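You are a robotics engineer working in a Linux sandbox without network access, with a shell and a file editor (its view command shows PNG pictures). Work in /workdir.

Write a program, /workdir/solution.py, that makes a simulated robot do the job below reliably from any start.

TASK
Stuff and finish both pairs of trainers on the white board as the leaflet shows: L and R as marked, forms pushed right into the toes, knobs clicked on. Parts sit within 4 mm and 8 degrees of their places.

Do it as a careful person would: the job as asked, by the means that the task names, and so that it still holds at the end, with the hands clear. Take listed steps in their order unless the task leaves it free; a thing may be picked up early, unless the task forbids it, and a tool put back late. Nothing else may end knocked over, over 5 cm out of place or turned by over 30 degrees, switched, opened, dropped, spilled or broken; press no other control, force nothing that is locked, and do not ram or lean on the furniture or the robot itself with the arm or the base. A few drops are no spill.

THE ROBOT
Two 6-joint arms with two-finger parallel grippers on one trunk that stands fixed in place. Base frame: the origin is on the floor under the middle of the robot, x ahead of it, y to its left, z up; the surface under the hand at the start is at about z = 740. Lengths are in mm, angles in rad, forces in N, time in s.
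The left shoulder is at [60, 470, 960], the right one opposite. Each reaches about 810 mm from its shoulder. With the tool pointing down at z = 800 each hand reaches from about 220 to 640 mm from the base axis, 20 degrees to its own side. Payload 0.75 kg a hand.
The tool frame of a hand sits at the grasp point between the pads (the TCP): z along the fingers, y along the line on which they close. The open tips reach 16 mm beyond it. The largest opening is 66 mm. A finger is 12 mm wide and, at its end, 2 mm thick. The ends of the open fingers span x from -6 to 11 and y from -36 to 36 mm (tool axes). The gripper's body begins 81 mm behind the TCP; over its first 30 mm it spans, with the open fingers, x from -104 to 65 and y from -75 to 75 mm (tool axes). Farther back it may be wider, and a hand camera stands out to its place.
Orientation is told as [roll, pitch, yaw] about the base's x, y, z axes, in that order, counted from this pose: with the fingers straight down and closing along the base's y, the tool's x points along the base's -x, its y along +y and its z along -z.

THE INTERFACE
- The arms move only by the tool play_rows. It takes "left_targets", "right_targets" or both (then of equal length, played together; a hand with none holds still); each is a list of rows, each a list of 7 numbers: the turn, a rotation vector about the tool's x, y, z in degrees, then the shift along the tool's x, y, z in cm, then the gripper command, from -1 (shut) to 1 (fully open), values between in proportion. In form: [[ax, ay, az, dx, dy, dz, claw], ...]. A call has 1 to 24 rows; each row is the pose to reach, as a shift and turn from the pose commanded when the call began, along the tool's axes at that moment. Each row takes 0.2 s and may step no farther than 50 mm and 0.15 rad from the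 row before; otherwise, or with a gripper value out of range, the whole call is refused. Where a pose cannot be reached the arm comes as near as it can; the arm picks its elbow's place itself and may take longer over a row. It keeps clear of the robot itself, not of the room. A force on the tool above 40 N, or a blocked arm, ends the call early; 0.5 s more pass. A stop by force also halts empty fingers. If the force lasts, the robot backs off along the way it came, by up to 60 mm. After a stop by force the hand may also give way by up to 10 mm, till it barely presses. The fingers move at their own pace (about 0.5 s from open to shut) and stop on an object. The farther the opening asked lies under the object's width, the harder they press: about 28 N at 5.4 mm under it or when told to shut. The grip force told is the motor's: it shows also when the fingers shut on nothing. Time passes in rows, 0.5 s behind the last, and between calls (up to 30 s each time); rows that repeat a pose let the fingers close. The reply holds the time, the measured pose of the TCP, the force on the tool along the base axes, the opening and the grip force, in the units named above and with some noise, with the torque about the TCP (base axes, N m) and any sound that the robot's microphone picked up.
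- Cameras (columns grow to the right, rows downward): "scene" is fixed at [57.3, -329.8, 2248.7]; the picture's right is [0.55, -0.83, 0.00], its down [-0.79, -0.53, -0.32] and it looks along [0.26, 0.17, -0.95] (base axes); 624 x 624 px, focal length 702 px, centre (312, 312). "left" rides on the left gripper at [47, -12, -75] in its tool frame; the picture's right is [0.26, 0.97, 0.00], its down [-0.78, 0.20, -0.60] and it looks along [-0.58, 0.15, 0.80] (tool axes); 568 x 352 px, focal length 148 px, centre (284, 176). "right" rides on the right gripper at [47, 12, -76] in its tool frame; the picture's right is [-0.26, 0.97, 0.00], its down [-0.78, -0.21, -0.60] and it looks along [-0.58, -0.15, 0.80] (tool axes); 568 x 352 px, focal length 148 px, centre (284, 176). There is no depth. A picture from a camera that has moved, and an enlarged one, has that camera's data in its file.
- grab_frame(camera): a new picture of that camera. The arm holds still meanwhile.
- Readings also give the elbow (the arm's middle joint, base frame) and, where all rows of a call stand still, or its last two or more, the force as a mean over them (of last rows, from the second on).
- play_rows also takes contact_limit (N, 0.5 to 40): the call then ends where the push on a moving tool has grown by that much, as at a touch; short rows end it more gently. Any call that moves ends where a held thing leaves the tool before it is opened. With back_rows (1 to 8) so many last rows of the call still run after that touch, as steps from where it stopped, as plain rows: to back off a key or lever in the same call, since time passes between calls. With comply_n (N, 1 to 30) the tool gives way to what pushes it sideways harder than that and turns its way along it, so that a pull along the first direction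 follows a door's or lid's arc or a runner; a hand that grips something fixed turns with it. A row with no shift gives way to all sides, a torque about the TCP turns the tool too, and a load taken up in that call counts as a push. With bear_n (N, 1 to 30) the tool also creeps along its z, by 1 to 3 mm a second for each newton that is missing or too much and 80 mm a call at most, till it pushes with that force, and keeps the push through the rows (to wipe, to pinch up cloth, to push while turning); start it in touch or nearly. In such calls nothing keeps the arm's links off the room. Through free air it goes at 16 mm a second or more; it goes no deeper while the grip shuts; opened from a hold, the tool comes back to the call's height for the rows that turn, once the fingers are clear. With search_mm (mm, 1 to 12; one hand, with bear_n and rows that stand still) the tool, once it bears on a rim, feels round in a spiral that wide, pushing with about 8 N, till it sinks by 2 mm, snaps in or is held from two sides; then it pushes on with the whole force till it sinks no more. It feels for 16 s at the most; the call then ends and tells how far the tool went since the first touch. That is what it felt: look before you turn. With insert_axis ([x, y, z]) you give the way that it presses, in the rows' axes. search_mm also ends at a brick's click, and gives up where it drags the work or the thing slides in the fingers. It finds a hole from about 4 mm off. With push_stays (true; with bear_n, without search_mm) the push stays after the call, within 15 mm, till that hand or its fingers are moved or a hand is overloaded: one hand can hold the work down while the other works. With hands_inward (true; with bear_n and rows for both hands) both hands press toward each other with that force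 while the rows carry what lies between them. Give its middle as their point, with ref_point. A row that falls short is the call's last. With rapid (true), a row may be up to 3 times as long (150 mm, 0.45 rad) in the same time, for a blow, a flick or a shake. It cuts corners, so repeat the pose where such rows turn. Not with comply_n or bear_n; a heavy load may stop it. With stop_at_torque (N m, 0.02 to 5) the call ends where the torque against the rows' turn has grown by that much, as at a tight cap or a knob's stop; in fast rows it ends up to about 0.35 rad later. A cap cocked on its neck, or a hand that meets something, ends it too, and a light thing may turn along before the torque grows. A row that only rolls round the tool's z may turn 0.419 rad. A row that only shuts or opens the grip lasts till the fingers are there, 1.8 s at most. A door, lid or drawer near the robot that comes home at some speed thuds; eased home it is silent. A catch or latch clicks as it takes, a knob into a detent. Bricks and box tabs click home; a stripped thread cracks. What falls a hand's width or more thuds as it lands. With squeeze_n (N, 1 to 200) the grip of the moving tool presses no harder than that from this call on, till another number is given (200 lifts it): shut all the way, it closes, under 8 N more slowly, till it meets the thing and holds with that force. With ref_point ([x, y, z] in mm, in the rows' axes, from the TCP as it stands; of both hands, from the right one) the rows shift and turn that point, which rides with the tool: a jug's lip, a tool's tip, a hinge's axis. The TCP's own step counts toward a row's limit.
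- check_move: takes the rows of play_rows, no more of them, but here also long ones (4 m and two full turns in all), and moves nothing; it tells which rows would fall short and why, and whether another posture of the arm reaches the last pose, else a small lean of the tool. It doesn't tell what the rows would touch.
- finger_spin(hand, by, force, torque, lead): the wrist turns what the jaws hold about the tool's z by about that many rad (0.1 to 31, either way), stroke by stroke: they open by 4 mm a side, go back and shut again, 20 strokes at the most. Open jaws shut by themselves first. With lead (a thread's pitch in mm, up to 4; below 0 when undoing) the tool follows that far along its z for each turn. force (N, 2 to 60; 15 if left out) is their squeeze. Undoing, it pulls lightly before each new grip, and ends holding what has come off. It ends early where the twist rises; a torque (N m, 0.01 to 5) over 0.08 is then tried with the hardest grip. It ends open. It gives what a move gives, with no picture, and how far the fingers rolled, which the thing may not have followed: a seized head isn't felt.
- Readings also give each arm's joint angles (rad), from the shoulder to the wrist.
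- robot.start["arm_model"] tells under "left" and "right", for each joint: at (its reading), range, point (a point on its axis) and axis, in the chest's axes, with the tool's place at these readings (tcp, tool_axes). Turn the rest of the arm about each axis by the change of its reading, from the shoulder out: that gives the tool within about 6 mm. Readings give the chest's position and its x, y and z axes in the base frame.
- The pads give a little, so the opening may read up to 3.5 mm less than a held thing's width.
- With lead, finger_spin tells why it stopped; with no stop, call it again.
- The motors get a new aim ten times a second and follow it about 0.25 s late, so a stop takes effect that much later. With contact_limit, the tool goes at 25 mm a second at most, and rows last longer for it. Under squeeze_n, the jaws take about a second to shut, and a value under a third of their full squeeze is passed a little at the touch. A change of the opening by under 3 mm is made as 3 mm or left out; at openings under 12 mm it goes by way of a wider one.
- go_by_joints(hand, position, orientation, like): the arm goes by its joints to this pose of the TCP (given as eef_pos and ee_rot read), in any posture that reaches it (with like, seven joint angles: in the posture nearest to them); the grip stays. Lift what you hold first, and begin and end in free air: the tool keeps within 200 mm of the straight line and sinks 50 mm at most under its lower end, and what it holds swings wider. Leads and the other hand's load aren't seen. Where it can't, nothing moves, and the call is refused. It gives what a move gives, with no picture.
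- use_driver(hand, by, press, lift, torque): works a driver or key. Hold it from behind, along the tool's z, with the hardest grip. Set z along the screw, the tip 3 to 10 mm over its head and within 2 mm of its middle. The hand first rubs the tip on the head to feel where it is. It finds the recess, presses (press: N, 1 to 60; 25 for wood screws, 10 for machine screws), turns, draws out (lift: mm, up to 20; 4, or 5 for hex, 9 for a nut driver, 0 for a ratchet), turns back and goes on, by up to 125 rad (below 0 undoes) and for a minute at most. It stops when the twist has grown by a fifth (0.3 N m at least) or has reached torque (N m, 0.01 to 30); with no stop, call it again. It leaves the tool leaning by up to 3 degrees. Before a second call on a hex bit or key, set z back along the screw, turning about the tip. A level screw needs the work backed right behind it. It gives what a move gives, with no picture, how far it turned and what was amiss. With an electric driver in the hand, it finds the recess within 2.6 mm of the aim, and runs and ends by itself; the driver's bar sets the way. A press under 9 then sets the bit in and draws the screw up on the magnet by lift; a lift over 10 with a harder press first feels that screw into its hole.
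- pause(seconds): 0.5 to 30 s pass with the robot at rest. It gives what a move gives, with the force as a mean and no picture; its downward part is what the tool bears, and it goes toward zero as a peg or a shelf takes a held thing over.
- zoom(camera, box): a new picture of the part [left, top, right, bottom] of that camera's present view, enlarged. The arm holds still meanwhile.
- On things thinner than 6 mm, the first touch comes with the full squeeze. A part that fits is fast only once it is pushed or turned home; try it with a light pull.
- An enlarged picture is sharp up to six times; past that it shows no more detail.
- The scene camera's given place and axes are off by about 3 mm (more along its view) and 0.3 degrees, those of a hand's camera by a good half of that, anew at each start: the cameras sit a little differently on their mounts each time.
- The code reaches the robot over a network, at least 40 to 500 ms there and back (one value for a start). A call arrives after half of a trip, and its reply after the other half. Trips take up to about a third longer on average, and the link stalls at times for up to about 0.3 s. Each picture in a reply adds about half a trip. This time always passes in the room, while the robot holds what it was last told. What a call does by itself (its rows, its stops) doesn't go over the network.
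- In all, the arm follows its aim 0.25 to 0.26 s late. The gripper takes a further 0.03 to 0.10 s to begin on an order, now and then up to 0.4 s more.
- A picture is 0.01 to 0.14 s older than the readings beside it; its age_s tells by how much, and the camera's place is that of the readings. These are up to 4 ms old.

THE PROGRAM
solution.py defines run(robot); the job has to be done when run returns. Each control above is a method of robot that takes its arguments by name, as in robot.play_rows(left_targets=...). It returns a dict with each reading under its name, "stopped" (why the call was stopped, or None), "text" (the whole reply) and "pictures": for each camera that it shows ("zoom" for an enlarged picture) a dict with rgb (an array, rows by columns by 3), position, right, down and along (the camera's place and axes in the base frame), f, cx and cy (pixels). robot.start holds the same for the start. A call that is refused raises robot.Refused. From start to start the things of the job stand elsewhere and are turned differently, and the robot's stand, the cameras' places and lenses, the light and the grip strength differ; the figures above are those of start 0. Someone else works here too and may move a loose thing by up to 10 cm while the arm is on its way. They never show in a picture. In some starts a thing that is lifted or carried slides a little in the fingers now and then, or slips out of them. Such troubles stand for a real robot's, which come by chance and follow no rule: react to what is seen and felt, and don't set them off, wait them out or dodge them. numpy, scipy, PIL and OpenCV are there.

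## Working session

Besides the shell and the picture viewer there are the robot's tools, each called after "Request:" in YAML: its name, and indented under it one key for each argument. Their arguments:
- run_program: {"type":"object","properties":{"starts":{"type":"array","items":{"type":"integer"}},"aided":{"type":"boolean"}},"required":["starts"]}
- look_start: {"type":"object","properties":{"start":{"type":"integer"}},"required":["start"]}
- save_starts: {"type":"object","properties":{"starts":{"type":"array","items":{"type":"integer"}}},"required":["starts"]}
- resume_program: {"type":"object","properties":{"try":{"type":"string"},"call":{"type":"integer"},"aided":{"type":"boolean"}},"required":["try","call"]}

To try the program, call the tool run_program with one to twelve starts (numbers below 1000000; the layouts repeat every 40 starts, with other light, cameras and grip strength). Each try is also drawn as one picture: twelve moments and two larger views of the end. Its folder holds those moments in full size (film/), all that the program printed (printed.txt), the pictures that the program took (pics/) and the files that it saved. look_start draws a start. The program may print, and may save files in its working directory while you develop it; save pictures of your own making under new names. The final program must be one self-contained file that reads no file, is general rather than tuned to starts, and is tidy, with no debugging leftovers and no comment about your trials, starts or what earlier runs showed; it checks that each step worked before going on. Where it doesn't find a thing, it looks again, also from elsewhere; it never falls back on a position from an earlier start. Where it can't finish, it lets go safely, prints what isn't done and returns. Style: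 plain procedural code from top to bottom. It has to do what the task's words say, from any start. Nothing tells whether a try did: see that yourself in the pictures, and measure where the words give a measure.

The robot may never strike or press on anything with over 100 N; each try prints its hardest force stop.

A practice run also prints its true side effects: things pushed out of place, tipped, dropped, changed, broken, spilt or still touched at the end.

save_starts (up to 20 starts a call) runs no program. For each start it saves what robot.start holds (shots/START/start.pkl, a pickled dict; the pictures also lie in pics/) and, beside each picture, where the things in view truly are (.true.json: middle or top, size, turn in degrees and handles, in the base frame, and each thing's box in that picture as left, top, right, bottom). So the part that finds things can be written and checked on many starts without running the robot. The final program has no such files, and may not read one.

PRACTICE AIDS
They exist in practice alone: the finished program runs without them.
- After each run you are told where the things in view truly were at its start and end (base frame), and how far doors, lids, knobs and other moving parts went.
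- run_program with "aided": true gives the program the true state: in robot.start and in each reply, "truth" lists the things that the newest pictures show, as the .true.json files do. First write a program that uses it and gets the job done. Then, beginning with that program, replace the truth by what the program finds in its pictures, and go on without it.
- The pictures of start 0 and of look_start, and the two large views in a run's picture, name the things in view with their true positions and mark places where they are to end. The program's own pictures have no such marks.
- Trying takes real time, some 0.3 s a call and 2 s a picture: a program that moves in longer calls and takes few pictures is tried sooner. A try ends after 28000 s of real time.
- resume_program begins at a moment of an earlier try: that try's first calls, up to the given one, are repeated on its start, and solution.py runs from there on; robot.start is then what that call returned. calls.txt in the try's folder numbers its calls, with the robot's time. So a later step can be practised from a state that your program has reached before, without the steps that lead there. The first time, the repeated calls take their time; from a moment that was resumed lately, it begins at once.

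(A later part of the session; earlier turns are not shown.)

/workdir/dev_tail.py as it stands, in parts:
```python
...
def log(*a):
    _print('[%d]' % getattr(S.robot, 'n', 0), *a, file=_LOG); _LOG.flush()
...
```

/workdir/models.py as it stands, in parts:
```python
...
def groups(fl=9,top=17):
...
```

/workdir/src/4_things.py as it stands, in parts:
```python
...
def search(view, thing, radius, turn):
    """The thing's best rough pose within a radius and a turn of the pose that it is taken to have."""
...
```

Request:
run_program:
  starts: [46,54,57,41,52,53,56,50,48,49]
  aided: true

```text
start 46: the program ran to its end; ended at 1542 s after 839 calls; force stops 0; side effects: none; picture: runs/067_start46/film.png
truly, at the start (base frame, mm): small black trainer middle [584.0, -252.0, 787.0], turned -90.0 degrees; small shoe form middle [455.0, 475.0, 756.0], turned -19.0 degrees; small black trainer middle [639.0, 444.0, 787.0], turned -107.0 degrees; small shoe form middle [420.0, 271.0, 756.0], turned 177.0 degrees; small orange trainer middle [586.0, 282.0, 787.0], turned -93.0 degrees; small shoe form middle [409.0, -289.0, 756.0], turned 1.0 degrees; small orange trainer middle [609.0, -479.0, 787.0], turned -120.0 degrees; small shoe form middle [422.0, -424.0, 756.0], turned -20.0 degrees; black size ring middle [398.0, -86.0, 747.0], turned 142.0 degrees; orange size ring middle [433.0, -30.0, 747.0], turned -113.0 degrees; yellow lot card middle [401.0, -145.0, 782.0], turned 0.0 degrees; lacing knob middle [412.0, 177.0, 746.0], turned -155.0 degrees; lacing knob middle [402.0, 128.0, 746.0], turned -93.0 degrees; lacing knob middle [429.0, 73.0, 746.0], turned -141.0 degrees; lacing knob middle [404.0, 23.0, 746.0], turned -97.0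 degrees; card stand middle [401.0, -145.0, 749.0], turned 0.0 degrees
truly, at the end (base frame, mm): small black trainer middle [590.0, 166.0, 795.0], turned -90.0 degrees; small shoe form middle [637.0, 165.0, 783.0], turned -90.0 degrees; small black trainer middle [590.0, 69.0, 795.0], turned -90.0 degrees; small shoe form middle [610.0, 67.0, 783.0], turned -105.0 degrees; small orange trainer middle [591.0, -37.0, 795.0], turned -89.0 degrees; small shoe form middle [409.0, -289.0, 756.0], turned 1.0 degrees; small orange trainer middle [590.0, -134.0, 795.0], turned -90.0 degrees; small shoe form middle [422.0, -424.0, 756.0], turned -20.0 degrees; black size ring middle [398.0, -86.0, 747.0], turned 142.0 degrees; orange size ring middle [433.0, -30.0, 747.0], turned -113.0 degrees; yellow lot card middle [401.0, -145.0, 782.0], turned 0.0 degrees; lacing knob middle [412.0, 177.0, 746.0], turned -155.0 degrees; lacing knob middle [402.0, 128.0, 746.0], turned -93.0 degrees; lacing knob middle [429.0, 73.0, 746.0], turned -141.0 degrees; lacing knob middle [404.0, 23.0, 746.0], turned -97.0 degrees
truly, parts that move: small orange left trainer tongue turns from -40 (shut) to 75 (open) degrees: 0 at the start, -2.3 to 0.4 on the way, 0.3 at the end; small black left trainer tongue turns from -40 (shut) to 75 (open) degrees: 0 at the start, -8.3 to 53.8 on the way, 1.6 at the end; small black right trainer tongue turns from -40 (shut) to 75 (open) degrees: 0 at the start, -2 to 54.5 on the way, -0.1 at the end; small orange right trainer tongue turns from -40 (shut) to 75 (open) degrees: 0 at the start, 0 to 0.3 on the way, 0.3 at the end
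Trouble: the form does not move in the black R shoe
Trouble: the form does not move in the black R shoe
Trouble: the form does not move in the black R shoe
Trouble: the form does not move in the black R shoe
Trouble: the form does not move in the black R shoe
FAILED at 13 a form in the toe of the black R trainer

start 54: the program ran to its end; ended at 1369 s after 934 calls; force stops 0; side effects: none; picture: runs/067_start54/film.png
truly, at the start (base frame, mm): small black trainer middle [598.0, -252.0, 787.0], turned -81.0 degrees; small shoe form middle [382.0, 423.0, 756.0], turned 54.0 degrees; small black trainer middle [576.0, 479.0, 787.0], turned 34.0 degrees; small shoe form middle [448.0, 284.0, 756.0], turned 161.0 degrees; small orange trainer middle [663.0, 273.0, 787.0], turned 98.0 degrees; small shoe form middle [435.0, -261.0, 756.0], turned -2.0 degrees; small orange trainer middle [618.0, -413.0, 787.0], turned -68.0 degrees; small shoe form middle [402.0, -432.0, 756.0], turned -4.0 degrees; black size ring middle [432.0, -73.0, 747.0], turned 63.0 degrees; orange size ring middle [367.0, -90.0, 747.0], turned 46.0 degrees; yellow lot card middle [418.0, -153.0, 782.0], turned 0.0 degrees; lacing knob middle [404.0, 187.0, 746.0], turned -23.0 degrees; lacing knob middle [445.0, 117.0, 746.0], turned -78.0 degrees; lacing knob middle [412.0, 67.0, 746.0], turned -154.0 degrees; lacing knob middle [404.0, -16.0, 746.0], turned -70.0 degrees; card stand middle [418.0, -153.0, 749.0], turned 0.0 degrees
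truly, at the end (base frame, mm): small black trainer middle [590.0, 166.0, 795.0], turned -91.0 degrees; small shoe form middle [622.0, 71.0, 783.0], turned -91.0 degrees; small black trainer middle [594.0, 68.0, 795.0], turned -89.0 degrees; small shoe form middle [638.0, 163.0, 783.0], turned -94.0 degrees; small orange trainer middle [591.0, -37.0, 795.0], turned -89.0 degrees; small shoe form middle [435.0, -261.0, 756.0], turned -2.0 degrees; small orange trainer middle [591.0, -135.0, 795.0], turned -90.0 degrees; small shoe form middle [402.0, -432.0, 756.0], turned -4.0 degrees; black size ring middle [432.0, -73.0, 747.0], turned 63.0 degrees; orange size ring middle [367.0, -90.0, 747.0], turned 46.0 degrees; yellow lot card middle [418.0, -153.0, 782.0], turned 0.0 degrees; lacing knob middle [404.0, 187.0, 746.0], turned -23.0 degrees; lacing knob middle [445.0, 117.0, 746.0], turned -78.0 degrees; lacing knob middle [412.0, 67.0, 746.0], turned -154.0 degrees; lacing knob middle [404.0, -16.0, 746.0], turned -70.0 degrees
truly, parts that move: small orange left trainer tongue turns from -40 (shut) to 75 (open) degrees: 0 at the start, -1.1 to 6.8 on the way, 1.6 at the end; small black left trainer tongue turns from -40 (shut) to 75 (open) degrees: 0 at the start, -0.3 to 54.2 on the way, 1.8 at the end; small black right trainer tongue turns from -40 (shut) to 75 (open) degrees: 0 at the start, -2.2 to 47.6 on the way, -1.2 at the end; small orange right trainer tongue turns from -40 (shut) to 75 (open) degrees: 0 at the start, 0 to 0.3 on the way, 0.3 at the end
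Trouble: the form does not move in the black R shoe
Trouble: the form does not move in the black R shoe
Trouble: the form does not move in the black R shoe
Trouble: the form does not move in the black R shoe
Trouble: the form does not move in the black R shoe
FAILED at 13 a form in the toe of the black R trainer

start 57: the program ran to its end; ended at 1174 s after 771 calls; force stops 0; side effects: none; picture: runs/067_start57/film.png
truly, at the start (base frame, mm): small black trainer middle [558.0, -209.0, 787.0], turned -89.0 degrees; small shoe form middle [406.0, 506.0, 756.0], turned -127.0 degrees; small black trainer middle [635.0, 484.0, 787.0], turned -102.0 degrees; small shoe form middle [359.0, 357.0, 756.0], turned 168.0 degrees; small orange trainer middle [559.0, 309.0, 787.0], turned -93.0 degrees; small shoe form middle [385.0, -205.0, 756.0], turned -176.0 degrees; small orange trainer middle [539.0, -414.0, 787.0], turned 23.0 degrees; small shoe form middle [378.0, -348.0, 756.0], turned 161.0 degrees; black size ring middle [328.0, -12.0, 747.0], turned -171.0 degrees; orange size ring middle [386.0, -20.0, 747.0], turned -111.0 degrees; yellow lot card middle [351.0, -81.0, 782.0], turned -7.0 degrees; lacing knob middle [342.0, 242.0, 746.0], turned -97.0 degrees; lacing knob middle [365.0, 174.0, 746.0], turned -9.0 degrees; lacing knob middle [364.0, 33.0, 746.0], turned -96.0 degrees; lacing knob middle [389.0, 85.0, 746.0], turned 164.0 degrees; card stand middle [351.0, -81.0, 749.0], turned -7.0 degrees
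truly, at the end (base frame, mm): small black trainer middle [540.0, 214.0, 795.0], turned -90.0 degrees; small shoe form middle [586.0, 213.0, 783.0], turned -88.0 degrees; small black trainer middle [539.0, 114.0, 795.0], turned -89.0 degrees; small shoe form middle [585.0, 115.0, 783.0], turned -92.0 degrees; small orange trainer middle [540.0, 13.0, 795.0], turned -88.0 degrees; small shoe form middle [586.0, -87.0, 783.0], turned -91.0 degrees; small orange trainer middle [540.0, -86.0, 795.0], turned -90.0 degrees; small shoe form middle [587.0, 15.0, 783.0], turned -87.0 degrees; black size ring middle [328.0, -12.0, 747.0], turned -171.0 degrees; orange size ring middle [386.0, -20.0, 747.0], turned -111.0 degrees; yellow lot card middle [351.0, -81.0, 782.0], turned -7.0 degrees; lacing knob middle [342.0, 242.0, 746.0], turned -97.0 degrees; lacing knob middle [365.0, 174.0, 746.0], turned -9.0 degrees; lacing knob middle [364.0, 33.0, 746.0], turned -96.0 degrees; lacing knob middle [389.0, 85.0, 746.0], turned 164.0 degrees
truly, parts that move: small orange left trainer tongue turns from -40 (shut) to 75 (open) degrees: 0.1 at the start, -0.3 to 54.2 on the way, 1.1 at the end; small black left trainer tongue turns from -40 (shut) to 75 (open) degrees: 0 at the start, -1.1 to 54.5 on the way, 1.8 at the end; small black right trainer tongue turns from -40 (shut) to 75 (open) degrees: 0 at the start, -0.3 to 53.9 on the way, 0.4 at the end; small orange right trainer tongue turns from -40 (shut) to 75 (open) degrees: 0 at the start, -0.3 to 54.1 on the way, 2 at the end
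Trouble: the form is not where it was

start 41: the program ran to its end; ended at 921 s after 618 calls; force stops 0; side effects: none; picture: runs/067_start41/film.png
truly, at the start (base frame, mm): small black trainer middle [491.0, -329.0, 787.0], turned -92.0 degrees; small shoe form middle [285.0, 421.0, 756.0], turned -172.0 degrees; small black trainer middle [460.0, 386.0, 787.0], turned -85.0 degrees; small shoe form middle [289.0, 219.0, 756.0], turned 11.0 degrees; small orange trainer middle [469.0, 241.0, 787.0], turned -85.0 degrees; small shoe form middle [315.0, -292.0, 756.0], turned 7.0 degrees; small orange trainer middle [577.0, -501.0, 787.0], turned 61.0 degrees; small shoe form middle [293.0, -433.0, 756.0], turned 121.0 degrees; black size ring middle [229.0, -149.0, 747.0], turned -90.0 degrees; orange size ring middle [225.0, -286.0, 747.0], turned 106.0 degrees; yellow lot card middle [268.0, -203.0, 782.0], turned 0.0 degrees; lacing knob middle [258.0, 135.0, 746.0], turned -90.0 degrees; lacing knob middle [244.0, 63.0, 746.0], turned 14.0 degrees; lacing knob middle [271.0, -43.0, 746.0], turned 27.0 degrees; lacing knob middle [235.0, -103.0, 746.0], turned 8.0 degrees; small black left trainer tongue middle [493.0, -328.0, 805.0], turned to 0.0 degrees (shut -40.0, open 75.0)
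truly, at the end (base frame, mm): small black trainer middle [440.0, 115.0, 795.0], turned -90.0 degrees; small shoe form middle [487.0, 114.0, 783.0], turned -90.0 degrees; small black trainer middle [441.0, 17.0, 795.0], turned -91.0 degrees; small shoe form middle [487.0, 14.0, 783.0], turned -91.0 degrees; small orange trainer middle [442.0, -85.0, 795.0], turned -89.0 degrees; small shoe form middle [488.0, -85.0, 783.0], turned -90.0 degrees; small orange trainer middle [440.0, -185.0, 795.0], turned -91.0 degrees; small shoe form middle [488.0, -185.0, 783.0], turned -91.0 degrees; black size ring middle [229.0, -149.0, 747.0], turned -90.0 degrees; orange size ring middle [225.0, -286.0, 747.0], turned 106.0 degrees; yellow lot card middle [268.0, -203.0, 782.0], turned 0.0 degrees; lacing knob middle [258.0, 135.0, 746.0], turned -90.0 degrees; lacing knob middle [244.0, 63.0, 746.0], turned 14.0 degrees; lacing knob middle [271.0, -43.0, 746.0], turned 27.0 degrees; lacing knob middle [235.0, -103.0, 746.0], turned 8.0 degrees
truly, parts that move: small black left trainer tongue turns from -40 (shut) to 75 (open) degrees: 0 at the start, -0.3 to 54.1 on the way, 2 at the end; small orange left trainer tongue turns from -40 (shut) to 75 (open) degrees: 0 at the start, -0.2 to 53.6 on the way, 1.4 at the end; small orange right trainer tongue turns from -40 (shut) to 75 (open) degrees: 0 at the start, -0.4 to 55.9 on the way, 1.8 at the end; small black right trainer tongue turns from -40 (shut) to 75 (open) degrees: 0 at the start, -3.5 to 54.6 on the way, -1.1 at the end
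Trouble: the fingers miss the orange L shoe

start 52: the program ran to its end; ended at 1155 s after 761 calls; force stops 0; side effects: none; picture: runs/067_start52/film.png
truly, at the start (base frame, mm): small black trainer middle [624.0, -252.0, 787.0], turned 73.0 degrees; small shoe form middle [473.0, 474.0, 756.0], turned -6.0 degrees; small black trainer middle [673.0, 539.0, 787.0], turned 171.0 degrees; small shoe form middle [485.0, 340.0, 756.0], turned 164.0 degrees; small orange trainer middle [691.0, 354.0, 787.0], turned -91.0 degrees; small shoe form middle [411.0, -201.0, 756.0], turned -8.0 degrees; small orange trainer middle [672.0, -402.0, 787.0], turned 85.0 degrees; small shoe form middle [426.0, -367.0, 756.0], turned -20.0 degrees; black size ring middle [396.0, -8.0, 747.0], turned 170.0 degrees; orange size ring middle [408.0, 47.0, 747.0], turned 18.0 degrees; yellow lot card middle [414.0, -74.0, 782.0], turned 24.0 degrees; lacing knob middle [413.0, 285.0, 746.0], turned -83.0 degrees; lacing knob middle [396.0, 181.0, 746.0], turned 112.0 degrees; lacing knob middle [383.0, 101.0, 746.0], turned -58.0 degrees; lacing knob middle [440.0, 105.0, 746.0], turned 22.0 degrees; card stand middle [414.0, -74.0, 749.0], turned 24.0 degrees
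truly, at the end (base frame, mm): small black trainer middle [590.0, 214.0, 795.0], turned -89.0 degrees; small shoe form middle [636.0, 114.0, 783.0], turned -90.0 degrees; small black trainer middle [590.0, 116.0, 795.0], turned -90.0 degrees; small shoe form middle [637.0, 212.0, 783.0], turned -92.0 degrees; small orange trainer middle [590.0, 14.0, 795.0], turned -89.0 degrees; small shoe form middle [635.0, -84.0, 783.0], turned -93.0 degrees; small orange trainer middle [590.0, -84.0, 795.0], turned -91.0 degrees; small shoe form middle [636.0, 15.0, 783.0], turned -87.0 degrees; black size ring middle [396.0, -8.0, 747.0], turned 170.0 degrees; orange size ring middle [408.0, 47.0, 747.0], turned 18.0 degrees; yellow lot card middle [414.0, -74.0, 782.0], turned 24.0 degrees; lacing knob middle [413.0, 285.0, 746.0], turned -83.0 degrees; lacing knob middle [396.0, 181.0, 746.0], turned 112.0 degrees; lacing knob middle [383.0, 101.0, 746.0], turned -58.0 degrees; lacing knob middle [440.0, 105.0, 746.0], turned 22.0 degrees
truly, parts that move: small orange left trainer tongue turns from -40 (shut) to 75 (open) degrees: 0 at the start, -0.6 to 61.1 on the way, 1.5 at the end; small black left trainer tongue turns from -40 (shut) to 75 (open) degrees: 0 at the start, -0.3 to 53.9 on the way, 1.9 at the end; small black right trainer tongue turns from -40 (shut) to 75 (open) degrees: 0 at the start, -0.3 to 53.7 on the way, 1.6 at the end; small orange right trainer tongue turns from -40 (shut) to 75 (open) degrees: 0 at the start, -7.4 to 53.6 on the way, 1 at the end

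start 53: the program ran to its end; ended at 1068 s after 674 calls; force stops 0; side effects: none; picture: runs/067_start53/film.png
truly, at the start (base frame, mm): small black trainer middle [564.0, -136.0, 787.0], turned -94.0 degrees; small shoe form middle [372.0, 548.0, 756.0], turned -29.0 degrees; small black trainer middle [601.0, 597.0, 787.0], turned -126.0 degrees; small shoe form middle [365.0, 394.0, 756.0], turned -85.0 degrees; small orange trainer middle [577.0, 393.0, 787.0], turned -105.0 degrees; small shoe form middle [386.0, -168.0, 756.0], turned -3.0 degrees; small orange trainer middle [618.0, -348.0, 787.0], turned 162.0 degrees; small shoe form middle [461.0, -306.0, 756.0], turned 52.0 degrees; black size ring middle [327.0, 24.0, 747.0], turned -58.0 degrees; orange size ring middle [344.0, 90.0, 747.0], turned 43.0 degrees; yellow lot card middle [366.0, -57.0, 782.0], turned 1.0 degrees; lacing knob middle [380.0, 315.0, 746.0], turned 23.0 degrees; lacing knob middle [364.0, 234.0, 746.0], turned 50.0 degrees; lacing knob middle [392.0, 150.0, 746.0], turned 110.0 degrees; lacing knob middle [375.0, 36.0, 746.0], turned -179.0 degrees; card stand middle [366.0, -57.0, 749.0], turned 1.0 degrees
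truly, at the end (base frame, mm): small black trainer middle [539.0, 266.0, 795.0], turned -92.0 degrees; small shoe form middle [587.0, 263.0, 783.0], turned -96.0 degrees; small black trainer middle [574.0, 159.0, 807.0], turned -115.0 degrees; small shoe form middle [535.0, 176.0, 822.0], turned -80.0 degrees; small orange trainer middle [542.0, 66.0, 795.0], turned -90.0 degrees; small shoe form middle [386.0, -168.0, 756.0], turned -3.0 degrees; small orange trainer middle [542.0, -34.0, 795.0], turned -90.0 degrees; small shoe form middle [461.0, -306.0, 756.0], turned 52.0 degrees; black size ring middle [327.0, 24.0, 747.0], turned -58.0 degrees; orange size ring middle [344.0, 90.0, 747.0], turned 43.0 degrees; yellow lot card middle [366.0, -57.0, 782.0], turned 1.0 degrees; lacing knob middle [380.0, 315.0, 746.0], turned 23.0 degrees; lacing knob middle [364.0, 234.0, 746.0], turned 50.0 degrees; lacing knob middle [392.0, 150.0, 746.0], turned 110.0 degrees; lacing knob middle [375.0, 36.0, 746.0], turned -179.0 degrees
truly, parts that move: small orange left trainer tongue turns from -40 (shut) to 75 (open) degrees: 0 at the start, 0 to 3.7 on the way, 1.6 at the end; small black left trainer tongue turns from -40 (shut) to 75 (open) degrees: 0 at the start, -0.6 to 54.2 on the way, 1.4 at the end; small black right trainer tongue turns from -40 (shut) to 75 (open) degrees: 0 at the start, -0.6 to 49.7 on the way, 1.9 at the end; small orange right trainer tongue turns from -40 (shut) to 75 (open) degrees: 0 at the start, 0 to 0.4 on the way, 0.4 at the end
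Trouble: the form is not held well
Trouble: the form jams in the black R shoe
Trouble: the form jams in the black R shoe
Trouble: the black R shoe is not where it was
Trouble: the black R shoe is not to be seen
Trouble: the black R shoe is not to be seen
Trouble: the black R shoe is not to be seen
Trouble: the black R shoe is not to be seen
FAILED at 13 a form in the toe of the black R trainer

start 56: the program ran to its end; ended at 1650 s after 918 calls; force stops 0; side effects: none; picture: runs/067_start56/film.png
truly, at the start (base frame, mm): small black trainer middle [690.0, -251.0, 787.0], turned -99.0 degrees; small shoe form middle [434.0, 490.0, 756.0], turned -134.0 degrees; small black trainer middle [629.0, 483.0, 787.0], turned -141.0 degrees; small shoe form middle [414.0, 316.0, 756.0], turned 162.0 degrees; small orange trainer middle [587.0, 310.0, 787.0], turned -88.0 degrees; small shoe form middle [435.0, -254.0, 756.0], turned -5.0 degrees; small orange trainer middle [708.0, -416.0, 787.0], turned -71.0 degrees; small shoe form middle [458.0, -485.0, 756.0], turned 168.0 degrees; black size ring middle [433.0, 20.0, 747.0], turned 137.0 degrees; orange size ring middle [439.0, -51.0, 747.0], turned 152.0 degrees; yellow lot card middle [407.0, -115.0, 782.0], turned -17.0 degrees; lacing knob middle [390.0, 210.0, 746.0], turned 117.0 degrees; lacing knob middle [444.0, 164.0, 746.0], turned 15.0 degrees; lacing knob middle [432.0, 97.0, 746.0], turned -61.0 degrees; lacing knob middle [381.0, 24.0, 746.0], turned -91.0 degrees; card stand middle [407.0, -115.0, 749.0], turned -17.0 degrees
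truly, at the end (base frame, mm): small black trainer middle [590.0, 165.0, 795.0], turned -92.0 degrees; small shoe form middle [638.0, 162.0, 783.0], turned -92.0 degrees; small black trainer middle [592.0, 69.0, 795.0], turned -91.0 degrees; small shoe form middle [617.0, 67.0, 783.0], turned -106.0 degrees; small orange trainer middle [591.0, -37.0, 795.0], turned -89.0 degrees; small shoe form middle [435.0, -254.0, 756.0], turned -5.0 degrees; small orange trainer middle [590.0, -136.0, 795.0], turned -90.0 degrees; small shoe form middle [458.0, -485.0, 756.0], turned 168.0 degrees; black size ring middle [433.0, 20.0, 747.0], turned 137.0 degrees; orange size ring middle [439.0, -51.0, 747.0], turned 152.0 degrees; yellow lot card middle [407.0, -115.0, 782.0], turned -17.0 degrees; lacing knob middle [390.0, 210.0, 746.0], turned 117.0 degrees; lacing knob middle [444.0, 164.0, 746.0], turned 15.0 degrees; lacing knob middle [432.0, 97.0, 746.0], turned -61.0 degrees; lacing knob middle [381.0, 24.0, 746.0], turned -91.0 degrees
truly, parts that move: small orange left trainer tongue turns from -40 (shut) to 75 (open) degrees: 0 at the start, 0 to 16.2 on the way, 0.7 at the end; small black left trainer tongue turns from -40 (shut) to 75 (open) degrees: 0 at the start, -0.3 to 54.3 on the way, 1 at the end; small black right trainer tongue turns from -40 (shut) to 75 (open) degrees: 0 at the start, -1.2 to 49 on the way, -1.1 at the end; small orange right trainer tongue turns from -40 (shut) to 75 (open) degrees: 0 at the start, 0 to 0.3 on the way, 0.3 at the end
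Trouble: the form does not move in the black R shoe
Trouble: the form does not move in the black R shoe
Trouble: the form does not move in the black R shoe
Trouble: the form does not move in the black R shoe
Trouble: the form does not move in the black R shoe
FAILED at 13 a form in the toe of the black R trainer

start 50: the program ran to its end; ended at 893 s after 558 calls; force stops 0; side effects: none; picture: runs/067_start50/film.png
truly, at the start (base frame, mm): small black trainer middle [513.0, -194.0, 787.0], turned -89.0 degrees; small shoe form middle [369.0, 604.0, 756.0], turned -40.0 degrees; small black trainer middle [583.0, 594.0, 787.0], turned 62.0 degrees; small shoe form middle [329.0, 383.0, 756.0], turned 173.0 degrees; small orange trainer middle [520.0, 395.0, 787.0], turned -103.0 degrees; small shoe form middle [325.0, -133.0, 756.0], turned 22.0 degrees; small orange trainer middle [533.0, -375.0, 787.0], turned 175.0 degrees; small shoe form middle [330.0, -287.0, 756.0], turned -27.0 degrees; black size ring middle [335.0, 59.0, 747.0], turned 122.0 degrees; orange size ring middle [263.0, 281.0, 747.0], turned 103.0 degrees; yellow lot card middle [320.0, -37.0, 782.0], turned -6.0 degrees; lacing knob middle [329.0, 297.0, 746.0], turned -91.0 degrees; lacing knob middle [338.0, 237.0, 746.0], turned -109.0 degrees; lacing knob middle [320.0, 180.0, 746.0], turned 158.0 degrees; lacing knob middle [307.0, 111.0, 746.0], turned -101.0 degrees; card stand middle [320.0, -37.0, 749.0], turned -6.0 degrees
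truly, at the end (base frame, mm): small black trainer middle [490.0, 264.0, 795.0], turned -90.0 degrees; small shoe form middle [536.0, 164.0, 783.0], turned -91.0 degrees; small black trainer middle [490.0, 165.0, 795.0], turned -90.0 degrees; small shoe form middle [538.0, 262.0, 783.0], turned -91.0 degrees; small orange trainer middle [489.0, 66.0, 795.0], turned -90.0 degrees; small shoe form middle [537.0, 65.0, 783.0], turned -89.0 degrees; small orange trainer middle [491.0, -36.0, 795.0], turned -89.0 degrees; small shoe form middle [536.0, -38.0, 783.0], turned -88.0 degrees; black size ring middle [335.0, 59.0, 747.0], turned 122.0 degrees; orange size ring middle [263.0, 281.0, 747.0], turned 103.0 degrees; yellow lot card middle [320.0, -37.0, 782.0], turned -6.0 degrees; lacing knob middle [329.0, 297.0, 746.0], turned -91.0 degrees; lacing knob middle [338.0, 237.0, 746.0], turned -109.0 degrees; lacing knob middle [320.0, 180.0, 746.0], turned 158.0 degrees; lacing knob middle [307.0, 111.0, 746.0], turned -101.0 degrees
truly, parts that move: small orange left trainer tongue turns from -40 (shut) to 75 (open) degrees: 0 at the start, -1.9 to 54.2 on the way, 1.7 at the end; small black left trainer tongue turns from -40 (shut) to 75 (open) degrees: 0 at the start, -2.8 to 53.9 on the way, 1.9 at the end; small black right trainer tongue turns from -40 (shut) to 75 (open) degrees: 0 at the start, -0.3 to 54.4 on the way, 2 at the end; small orange right trainer tongue turns from -40 (shut) to 75 (open) degrees: 0 at the start, 0 to 54.5 on the way, 1.5 at the end

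start 48: the program ran to its end; ended at 1059 s after 587 calls; force stops 0; side effects: none; picture: runs/067_start48/film.png
truly, at the start (base frame, mm): small black trainer middle [527.0, -297.0, 787.0], turned -93.0 degrees; small shoe form middle [325.0, 417.0, 756.0], turned -136.0 degrees; small black trainer middle [523.0, 445.0, 787.0], turned -93.0 degrees; small shoe form middle [314.0, 283.0, 756.0], turned 167.0 degrees; small orange trainer middle [498.0, 274.0, 787.0], turned -81.0 degrees; small shoe form middle [344.0, -252.0, 756.0], turned 8.0 degrees; small orange trainer middle [565.0, -475.0, 787.0], turned 131.0 degrees; small shoe form middle [337.0, -443.0, 756.0], turned 0.0 degrees; black size ring middle [271.0, 72.0, 747.0], turned 27.0 degrees; orange size ring middle [262.0, -80.0, 747.0], turned -49.0 degrees; yellow lot card middle [300.0, -155.0, 782.0], turned 7.0 degrees; lacing knob middle [290.0, 196.0, 746.0], turned -88.0 degrees; lacing knob middle [290.0, 143.0, 746.0], turned -67.0 degrees; lacing knob middle [332.0, 74.0, 746.0], turned -53.0 degrees; lacing knob middle [332.0, -83.0, 746.0], turned -74.0 degrees; card stand middle [300.0, -155.0, 749.0], turned 7.0 degrees
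truly, at the end (base frame, mm): small black trainer middle [492.0, 165.0, 795.0], turned -90.0 degrees; small shoe form middle [536.0, 66.0, 783.0], turned -94.0 degrees; small black trainer middle [490.0, 66.0, 795.0], turned -91.0 degrees; small shoe form middle [539.0, 164.0, 783.0], turned -90.0 degrees; small orange trainer middle [489.0, -36.0, 795.0], turned -90.0 degrees; small shoe form middle [538.0, -135.0, 783.0], turned -87.0 degrees; small orange trainer middle [490.0, -136.0, 795.0], turned -90.0 degrees; small shoe form middle [536.0, -35.0, 783.0], turned -88.0 degrees; black size ring middle [271.0, 72.0, 747.0], turned 27.0 degrees; orange size ring middle [262.0, -80.0, 747.0], turned -49.0 degrees; yellow lot card middle [300.0, -155.0, 782.0], turned 7.0 degrees; lacing knob middle [290.0, 196.0, 746.0], turned -88.0 degrees; lacing knob middle [290.0, 143.0, 746.0], turned -67.0 degrees; lacing knob middle [332.0, 74.0, 746.0], turned -53.0 degrees; lacing knob middle [332.0, -83.0, 746.0], turned -74.0 degrees
truly, parts that move: small orange left trainer tongue turns from -40 (shut) to 75 (open) degrees: 0 at the start, -1.2 to 52.5 on the way, 1.7 at the end; small black left trainer tongue turns from -40 (shut) to 75 (open) degrees: 0 at the start, -6.8 to 54.3 on the way, 1 at the end; small black right trainer tongue turns from -40 (shut) to 75 (open) degrees: 0 at the start, -2.1 to 54.3 on the way, 1.8 at the end; small orange right trainer tongue turns from -40 (shut) to 75 (open) degrees: 0 at the start, -0.3 to 55.2 on the way, 1.6 at the end

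start 49: the program ran to its end; ended at 1273 s after 710 calls; force stops 0; side effects: none; picture: runs/067_start49/film.png
truly, at the start (base frame, mm): small black trainer middle [491.0, -357.0, 787.0], turned 80.0 degrees; small shoe form middle [369.0, 351.0, 756.0], turned 157.0 degrees; small black trainer middle [560.0, 343.0, 787.0], turned 108.0 degrees; small shoe form middle [339.0, 193.0, 756.0], turned -168.0 degrees; small orange trainer middle [534.0, 177.0, 787.0], turned -98.0 degrees; small shoe form middle [314.0, -373.0, 756.0], turned 5.0 degrees; small orange trainer middle [489.0, -556.0, 787.0], turned 180.0 degrees; small shoe form middle [349.0, -533.0, 756.0], turned 82.0 degrees; black size ring middle [339.0, -186.0, 747.0], turned -42.0 degrees; orange size ring middle [283.0, -181.0, 747.0], turned -95.0 degrees; yellow lot card middle [298.0, -252.0, 782.0], turned 0.0 degrees; lacing knob middle [322.0, 91.0, 746.0], turned 58.0 degrees; lacing knob middle [286.0, 38.0, 746.0], turned 99.0 degrees; lacing knob middle [344.0, 7.0, 746.0], turned -3.0 degrees; lacing knob middle [335.0, -72.0, 746.0], turned -59.0 degrees; small black left trainer tongue middle [489.0, -357.0, 805.0], turned to 0.0 degrees (shut -40.0, open 75.0)
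truly, at the end (base frame, mm): small black trainer middle [491.0, 66.0, 795.0], turned -90.0 degrees; small shoe form middle [538.0, 65.0, 783.0], turned -89.0 degrees; small black trainer middle [491.0, -36.0, 795.0], turned -90.0 degrees; small shoe form middle [537.0, -232.0, 783.0], turned -88.0 degrees; small orange trainer middle [491.0, -135.0, 795.0], turned -90.0 degrees; small shoe form middle [538.0, -135.0, 783.0], turned -90.0 degrees; small orange trainer middle [490.0, -234.0, 795.0], turned -90.0 degrees; black size ring middle [339.0, -186.0, 747.0], turned -42.0 degrees; orange size ring middle [283.0, -181.0, 747.0], turned -95.0 degrees; yellow lot card middle [298.0, -252.0, 782.0], turned 0.0 degrees; lacing knob middle [322.0, 91.0, 746.0], turned 58.0 degrees; lacing knob middle [286.0, 38.0, 746.0], turned 99.0 degrees; lacing knob middle [344.0, 7.0, 746.0], turned -3.0 degrees; lacing knob middle [335.0, -72.0, 746.0], turned -59.0 degrees; white arch shank middle [363.0, 960.0, 745.0], turned 0.0 degrees
truly, parts that move: small black left trainer tongue turns from -40 (shut) to 75 (open) degrees: 0 at the start, -1.6 to 53.9 on the way, 1.1 at the end; small orange left trainer tongue turns from -40 (shut) to 75 (open) degrees: 0 at the start, -10 to 54.3 on the way, 1.1 at the end; small orange right trainer tongue turns from -40 (shut) to 75 (open) degrees: 0 at the start, -0.4 to 54.6 on the way, 1.5 at the end; small black right trainer tongue turns from -40 (shut) to 75 (open) degrees: 0 at the start, -2.1 to 56.6 on the way, 1.4 at the end
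```

```bash
cd /workdir; cat > t85.py <<'E'
import re,glob,sys,numpy as np
"form states per bay, outer side positive"
for d in sorted(glob.glob('runs/%s_*'%sys.argv[1])):
    bay=None; rows={}
    for l in open(d+'/log.txt'):
        m=re.search(r'STEP \d+ (\w+) \((\d)',l)
        if m: st,bay=m.group(1),int(m.group(2))
        if bay is None or st not in('put_form','drag_form','push_form'): continue
        r=rows.setdefault(bay,[]); sg=1 if bay%2==0 else -1
        m=re.search(r'(COLLAR|RESULT).*form \[\s*(\S+)\s+(\S+)\s+(\S+)\s*\] yaw (\S+)',l)
        if m:
            x,y,z,w=map(float,m.groups()[1:]); y*=sg; w*=sg
            r.append('%s(%.0f %.0f %.0f)'%(m.group(1)[0].strip('C'),x,y+0,w+0))
        m=re.search(r'steering (\S+) (\S+)',l)
        if m and '-s' in sys.argv: r.append('%+.0f'%(sg*float(m.group(2))))
        m=re.search(r'fingers (\S+) (\w)',l)
        if m and not any(t[0]=='f' for t in r): r.append('f%s%s'%(m.group(1),m.group(2)))
    for b,r in rows.items(): print(d[-2:],b,''.join(r[:22]).replace('-0 ','0 ').replace('-0)','0)'))
E
python3 t85.py 067 -s
```

```text
41 0 f0.0l(-38 0 -1)-2(-34 -2 -1)-3(-27 -3 0)-2(-20 -2 0)-2(-13 -1 0)-3(-5 0 2)-2(16 -2 0)-5(28 -1 1)-4R(47 -2 0)
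41 1 f0.0l(-39 0 0)-1(-37 0 0)-1(-33 2 0)-0(-28 1 1)+0(-21 2 1)+1(-15 1 0)-1(-9 1 1)-1(5 1 0)-3(28 1 0)-3R(47 2 0)
41 2 f0.0r(-37 0 -1)-2(-32 -1 0)-2(-27 1 -1)-2(-20 1 0)-1(-13 0 -1)-3(-3 0 -2)-6(28 1 1)-1R(46 1 1)
41 3 f0.0r(-36 0 -3)-4(-28 -2 -2)-4(-23 -2 -3)-5(-17 -1 -2)-5(-8 -2 -1)-6(15 -1 4)-1(30 -1 3)-2R(47 -1 0)
46 0 f0.0l(-38 -1 0)-1(-33 -1 0)-1(-27 -2 0)-2(-20 -1 0)-2(-13 -2 1)-2(1 -1 2)-2(30 -3 3)-2R(48 -1 0)
46 1 f2.2l(-36 1 5)+5(-33 -1 5)+4(-28 -1 5)+4(-23 0 5)+4(-15 1 5)+4(-9 1 5)+4(-2 0 4)+1(16 2 6)+6(26 3 6)+6(27 3 6)+6(27 3 6)
48 0 f0.0l(-40 -1 0)-2(-35 -1 0)-2(-25 -2 0)-2(-19 -1 -1)-3(-10 -1 1)-3(7 -1 2)-3(30 -2 3)-2R(47 0 1)
48 1 f0.0l(-38 0 -1)-2(-35 0 0)-1(-29 2 0)-0(-24 2 0)-0(-16 0 1)-0(-9 0 0)-3(10 1 2)+0(28 2 2)+1R(46 0 3)
48 2 f0.0r(-39 0 0)-1(-36 0 1)+0(-27 2 1)+1(-21 2 0)-0(-13 0 1)-1(-2 1 0)-2(31 4 0)+1R(47 1 1)
48 3 f0.0r(-38 1 0)-1(-32 -1 0)-2(-25 -2 0)-2(-18 -2 0)-2(-11 -2 0)-4(6 -2 0)-5(30 -3 2)-3R(49 -1 -3)
49 0 f0.0l(-39 -1 -1)-3(-34 -2 -1)-3(-30 -1 -1)-3(-23 -1 0)-2(-17 -2 0)-2(-7 0 1)-3(13 -3 3)-2(28 -4 3)-2R(48 -3 0)
49 1 f0.0r(-36 1 5)+5(-32 0 5)+5(-25 -1 5)+4(-17 -1 5)+4(-12 -1 6)+4(3 -1 5)+1(31 -3 6)+2R(47 -1 2)
49 2 f0.0r(-38 0 0)-1(-33 2 0)-0(-26 1 0)-1(-20 1 0)-1(-14 1 0)-2(-4 0 -1)-5(18 -2 0)-5(30 -1 2)-3R(47 -1 -1)
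49 3 f0.0r(-39 0 -2)-4(-32 -2 -1)-3(-27 -1 -1)-3(-20 -1 -1)-3(-12 -1 0)-4(-3 -2 1)-4(30 -5 1)-4R(47 -4 -3)
50 0 f0.0l(-38 -1 0)-1(-30 -2 0)-2(-21 -2 0)-2(-12 -2 0)-4(1 -2 2)-3(30 -3 3)-2R(48 -2 0)
50 1 f0.0l(-38 0 -3)-5(-32 0 -3)-5(-26 0 -3)-5(-16 0 -3)-5(-9 0 -2)-5(14 1 1)-1(29 1 1)-1R(46 1 2)
50 2 f0.0l(-40 -1 -1)-3(-34 -3 -1)-3(-28 -2 0)-2(-21 -1 0)-2(-15 -1 -1)-4(-4 -2 1)-4(17 -1 2)-3(31 0 3)-1R(47 -1 1)
50 3 f0.0r(-33 1 1)+0(-25 -1 0)-2(-19 -1 0)-2(-10 -1 1)-3(6 0 5)+2(30 0 6)+3R(45 2 -1)
52 0 f0.0l(-39 0 1)+0(-34 -1 1)-0(-28 -2 1)-0(-21 -1 -1)-3(-13 -1 -1)-4(-1 -2 1)-4(28 -4 0)-5R(48 -4 -2)
52 1 f0.0l(-39 -1 0)-2(-35 1 0)-1(-33 1 0)-1(-25 1 0)-0(-18 1 1)+0(-10 0 0)-3(1 0 0)-3(28 0 1)-2R(46 1 -1)
52 2 f0.0r(-35 -1 3)+2(-28 -3 3)+2(-20 -2 3)+2(-14 -2 4)+2(-2 -1 4)-0(30 0 5)+2R(47 0 2)
52 3 f0.4r(-38 -2 -2)-4(-35 -2 -2)-4(-27 -1 -2)-4(-22 0 -2)-3(-15 -2 -3)-6(-2 -2 0)-5(30 -3 3)-2R(45 -2 2)
53 0 f0.0l(-38 -2 0)-2(-34 -3 0)-2(-30 -2 -1)-3(-23 -2 -1)-3(-13 -1 0)-3(3 -2 1)-4(29 -4 1)-4R(48 -2 -5)
53 1 f0.0l
54 0 f0.0l(-39 -1 -1)-3(-34 -1 -1)-3(-24 -2 0)-2(-19 -2 0)-2(-15 0 -1)-4(-4 -2 1)-4(30 -4 2)-3R(48 -3 -3)
54 1 f2.0l(-37 0 3)+2(-31 0 3)+2(-25 1 3)+3(-22 0 3)+3(-14 1 3)+2(-7 0 2)-1(5 0 2)-1(27 1 2)+0(27 1 2)+0(27 1 2)+0(27 1 3)
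56 0 f0.0l(-36 -2 -2)-4(-32 -3 -1)-3(-26 -2 -1)-3(-19 -1 0)-2(-12 -2 1)-2(7 -2 1)-4(30 -3 2)-3R(48 -2 0)
56 1 f1.5l(-38 -1 3)+2(-32 0 3)+2(-27 0 2)+1(-20 0 2)+1(-13 1 2)+1(-9 0 2)-0(-1 1 2)+0(3 0 10)+6(8 1 13)+6(12 3 16)+6(16 3 16)
57 0 f0.0l(-38 0 1)+0(-32 -1 1)-0(-23 -2 1)-0(-17 -2 2)+0(-8 -2 1)-3(19 -2 4)-1(30 -1 5)+1R(47 -1 2)
57 1 f0.0l(-38 0 0)-1(-30 1 0)-1(-22 1 0)-1(-13 0 0)-2(-1 0 0)-3(30 2 1)+0R(47 -1 2)
57 2 f0.0r(-38 -1 -2)-4(-36 -1 -1)-3(-30 -2 -1)-3(-26 -2 0)-2(-19 -1 0)-2(-13 -1 1)-2(-4 -1 3)-1(30 -1 4)-1R(47 -1 1)R(47 -1 1)
57 3 f0.0r(-39 0 -1)-2(-37 -1 -1)-3(-32 -2 -1)-3(-28 -1 -1)-3(-22 -1 -1)-3(-15 -1 0)-3(-7 -1 0)-5(15 0 4)+0(27 0 4)+1(28 0 4)+1(27 0 4)
```

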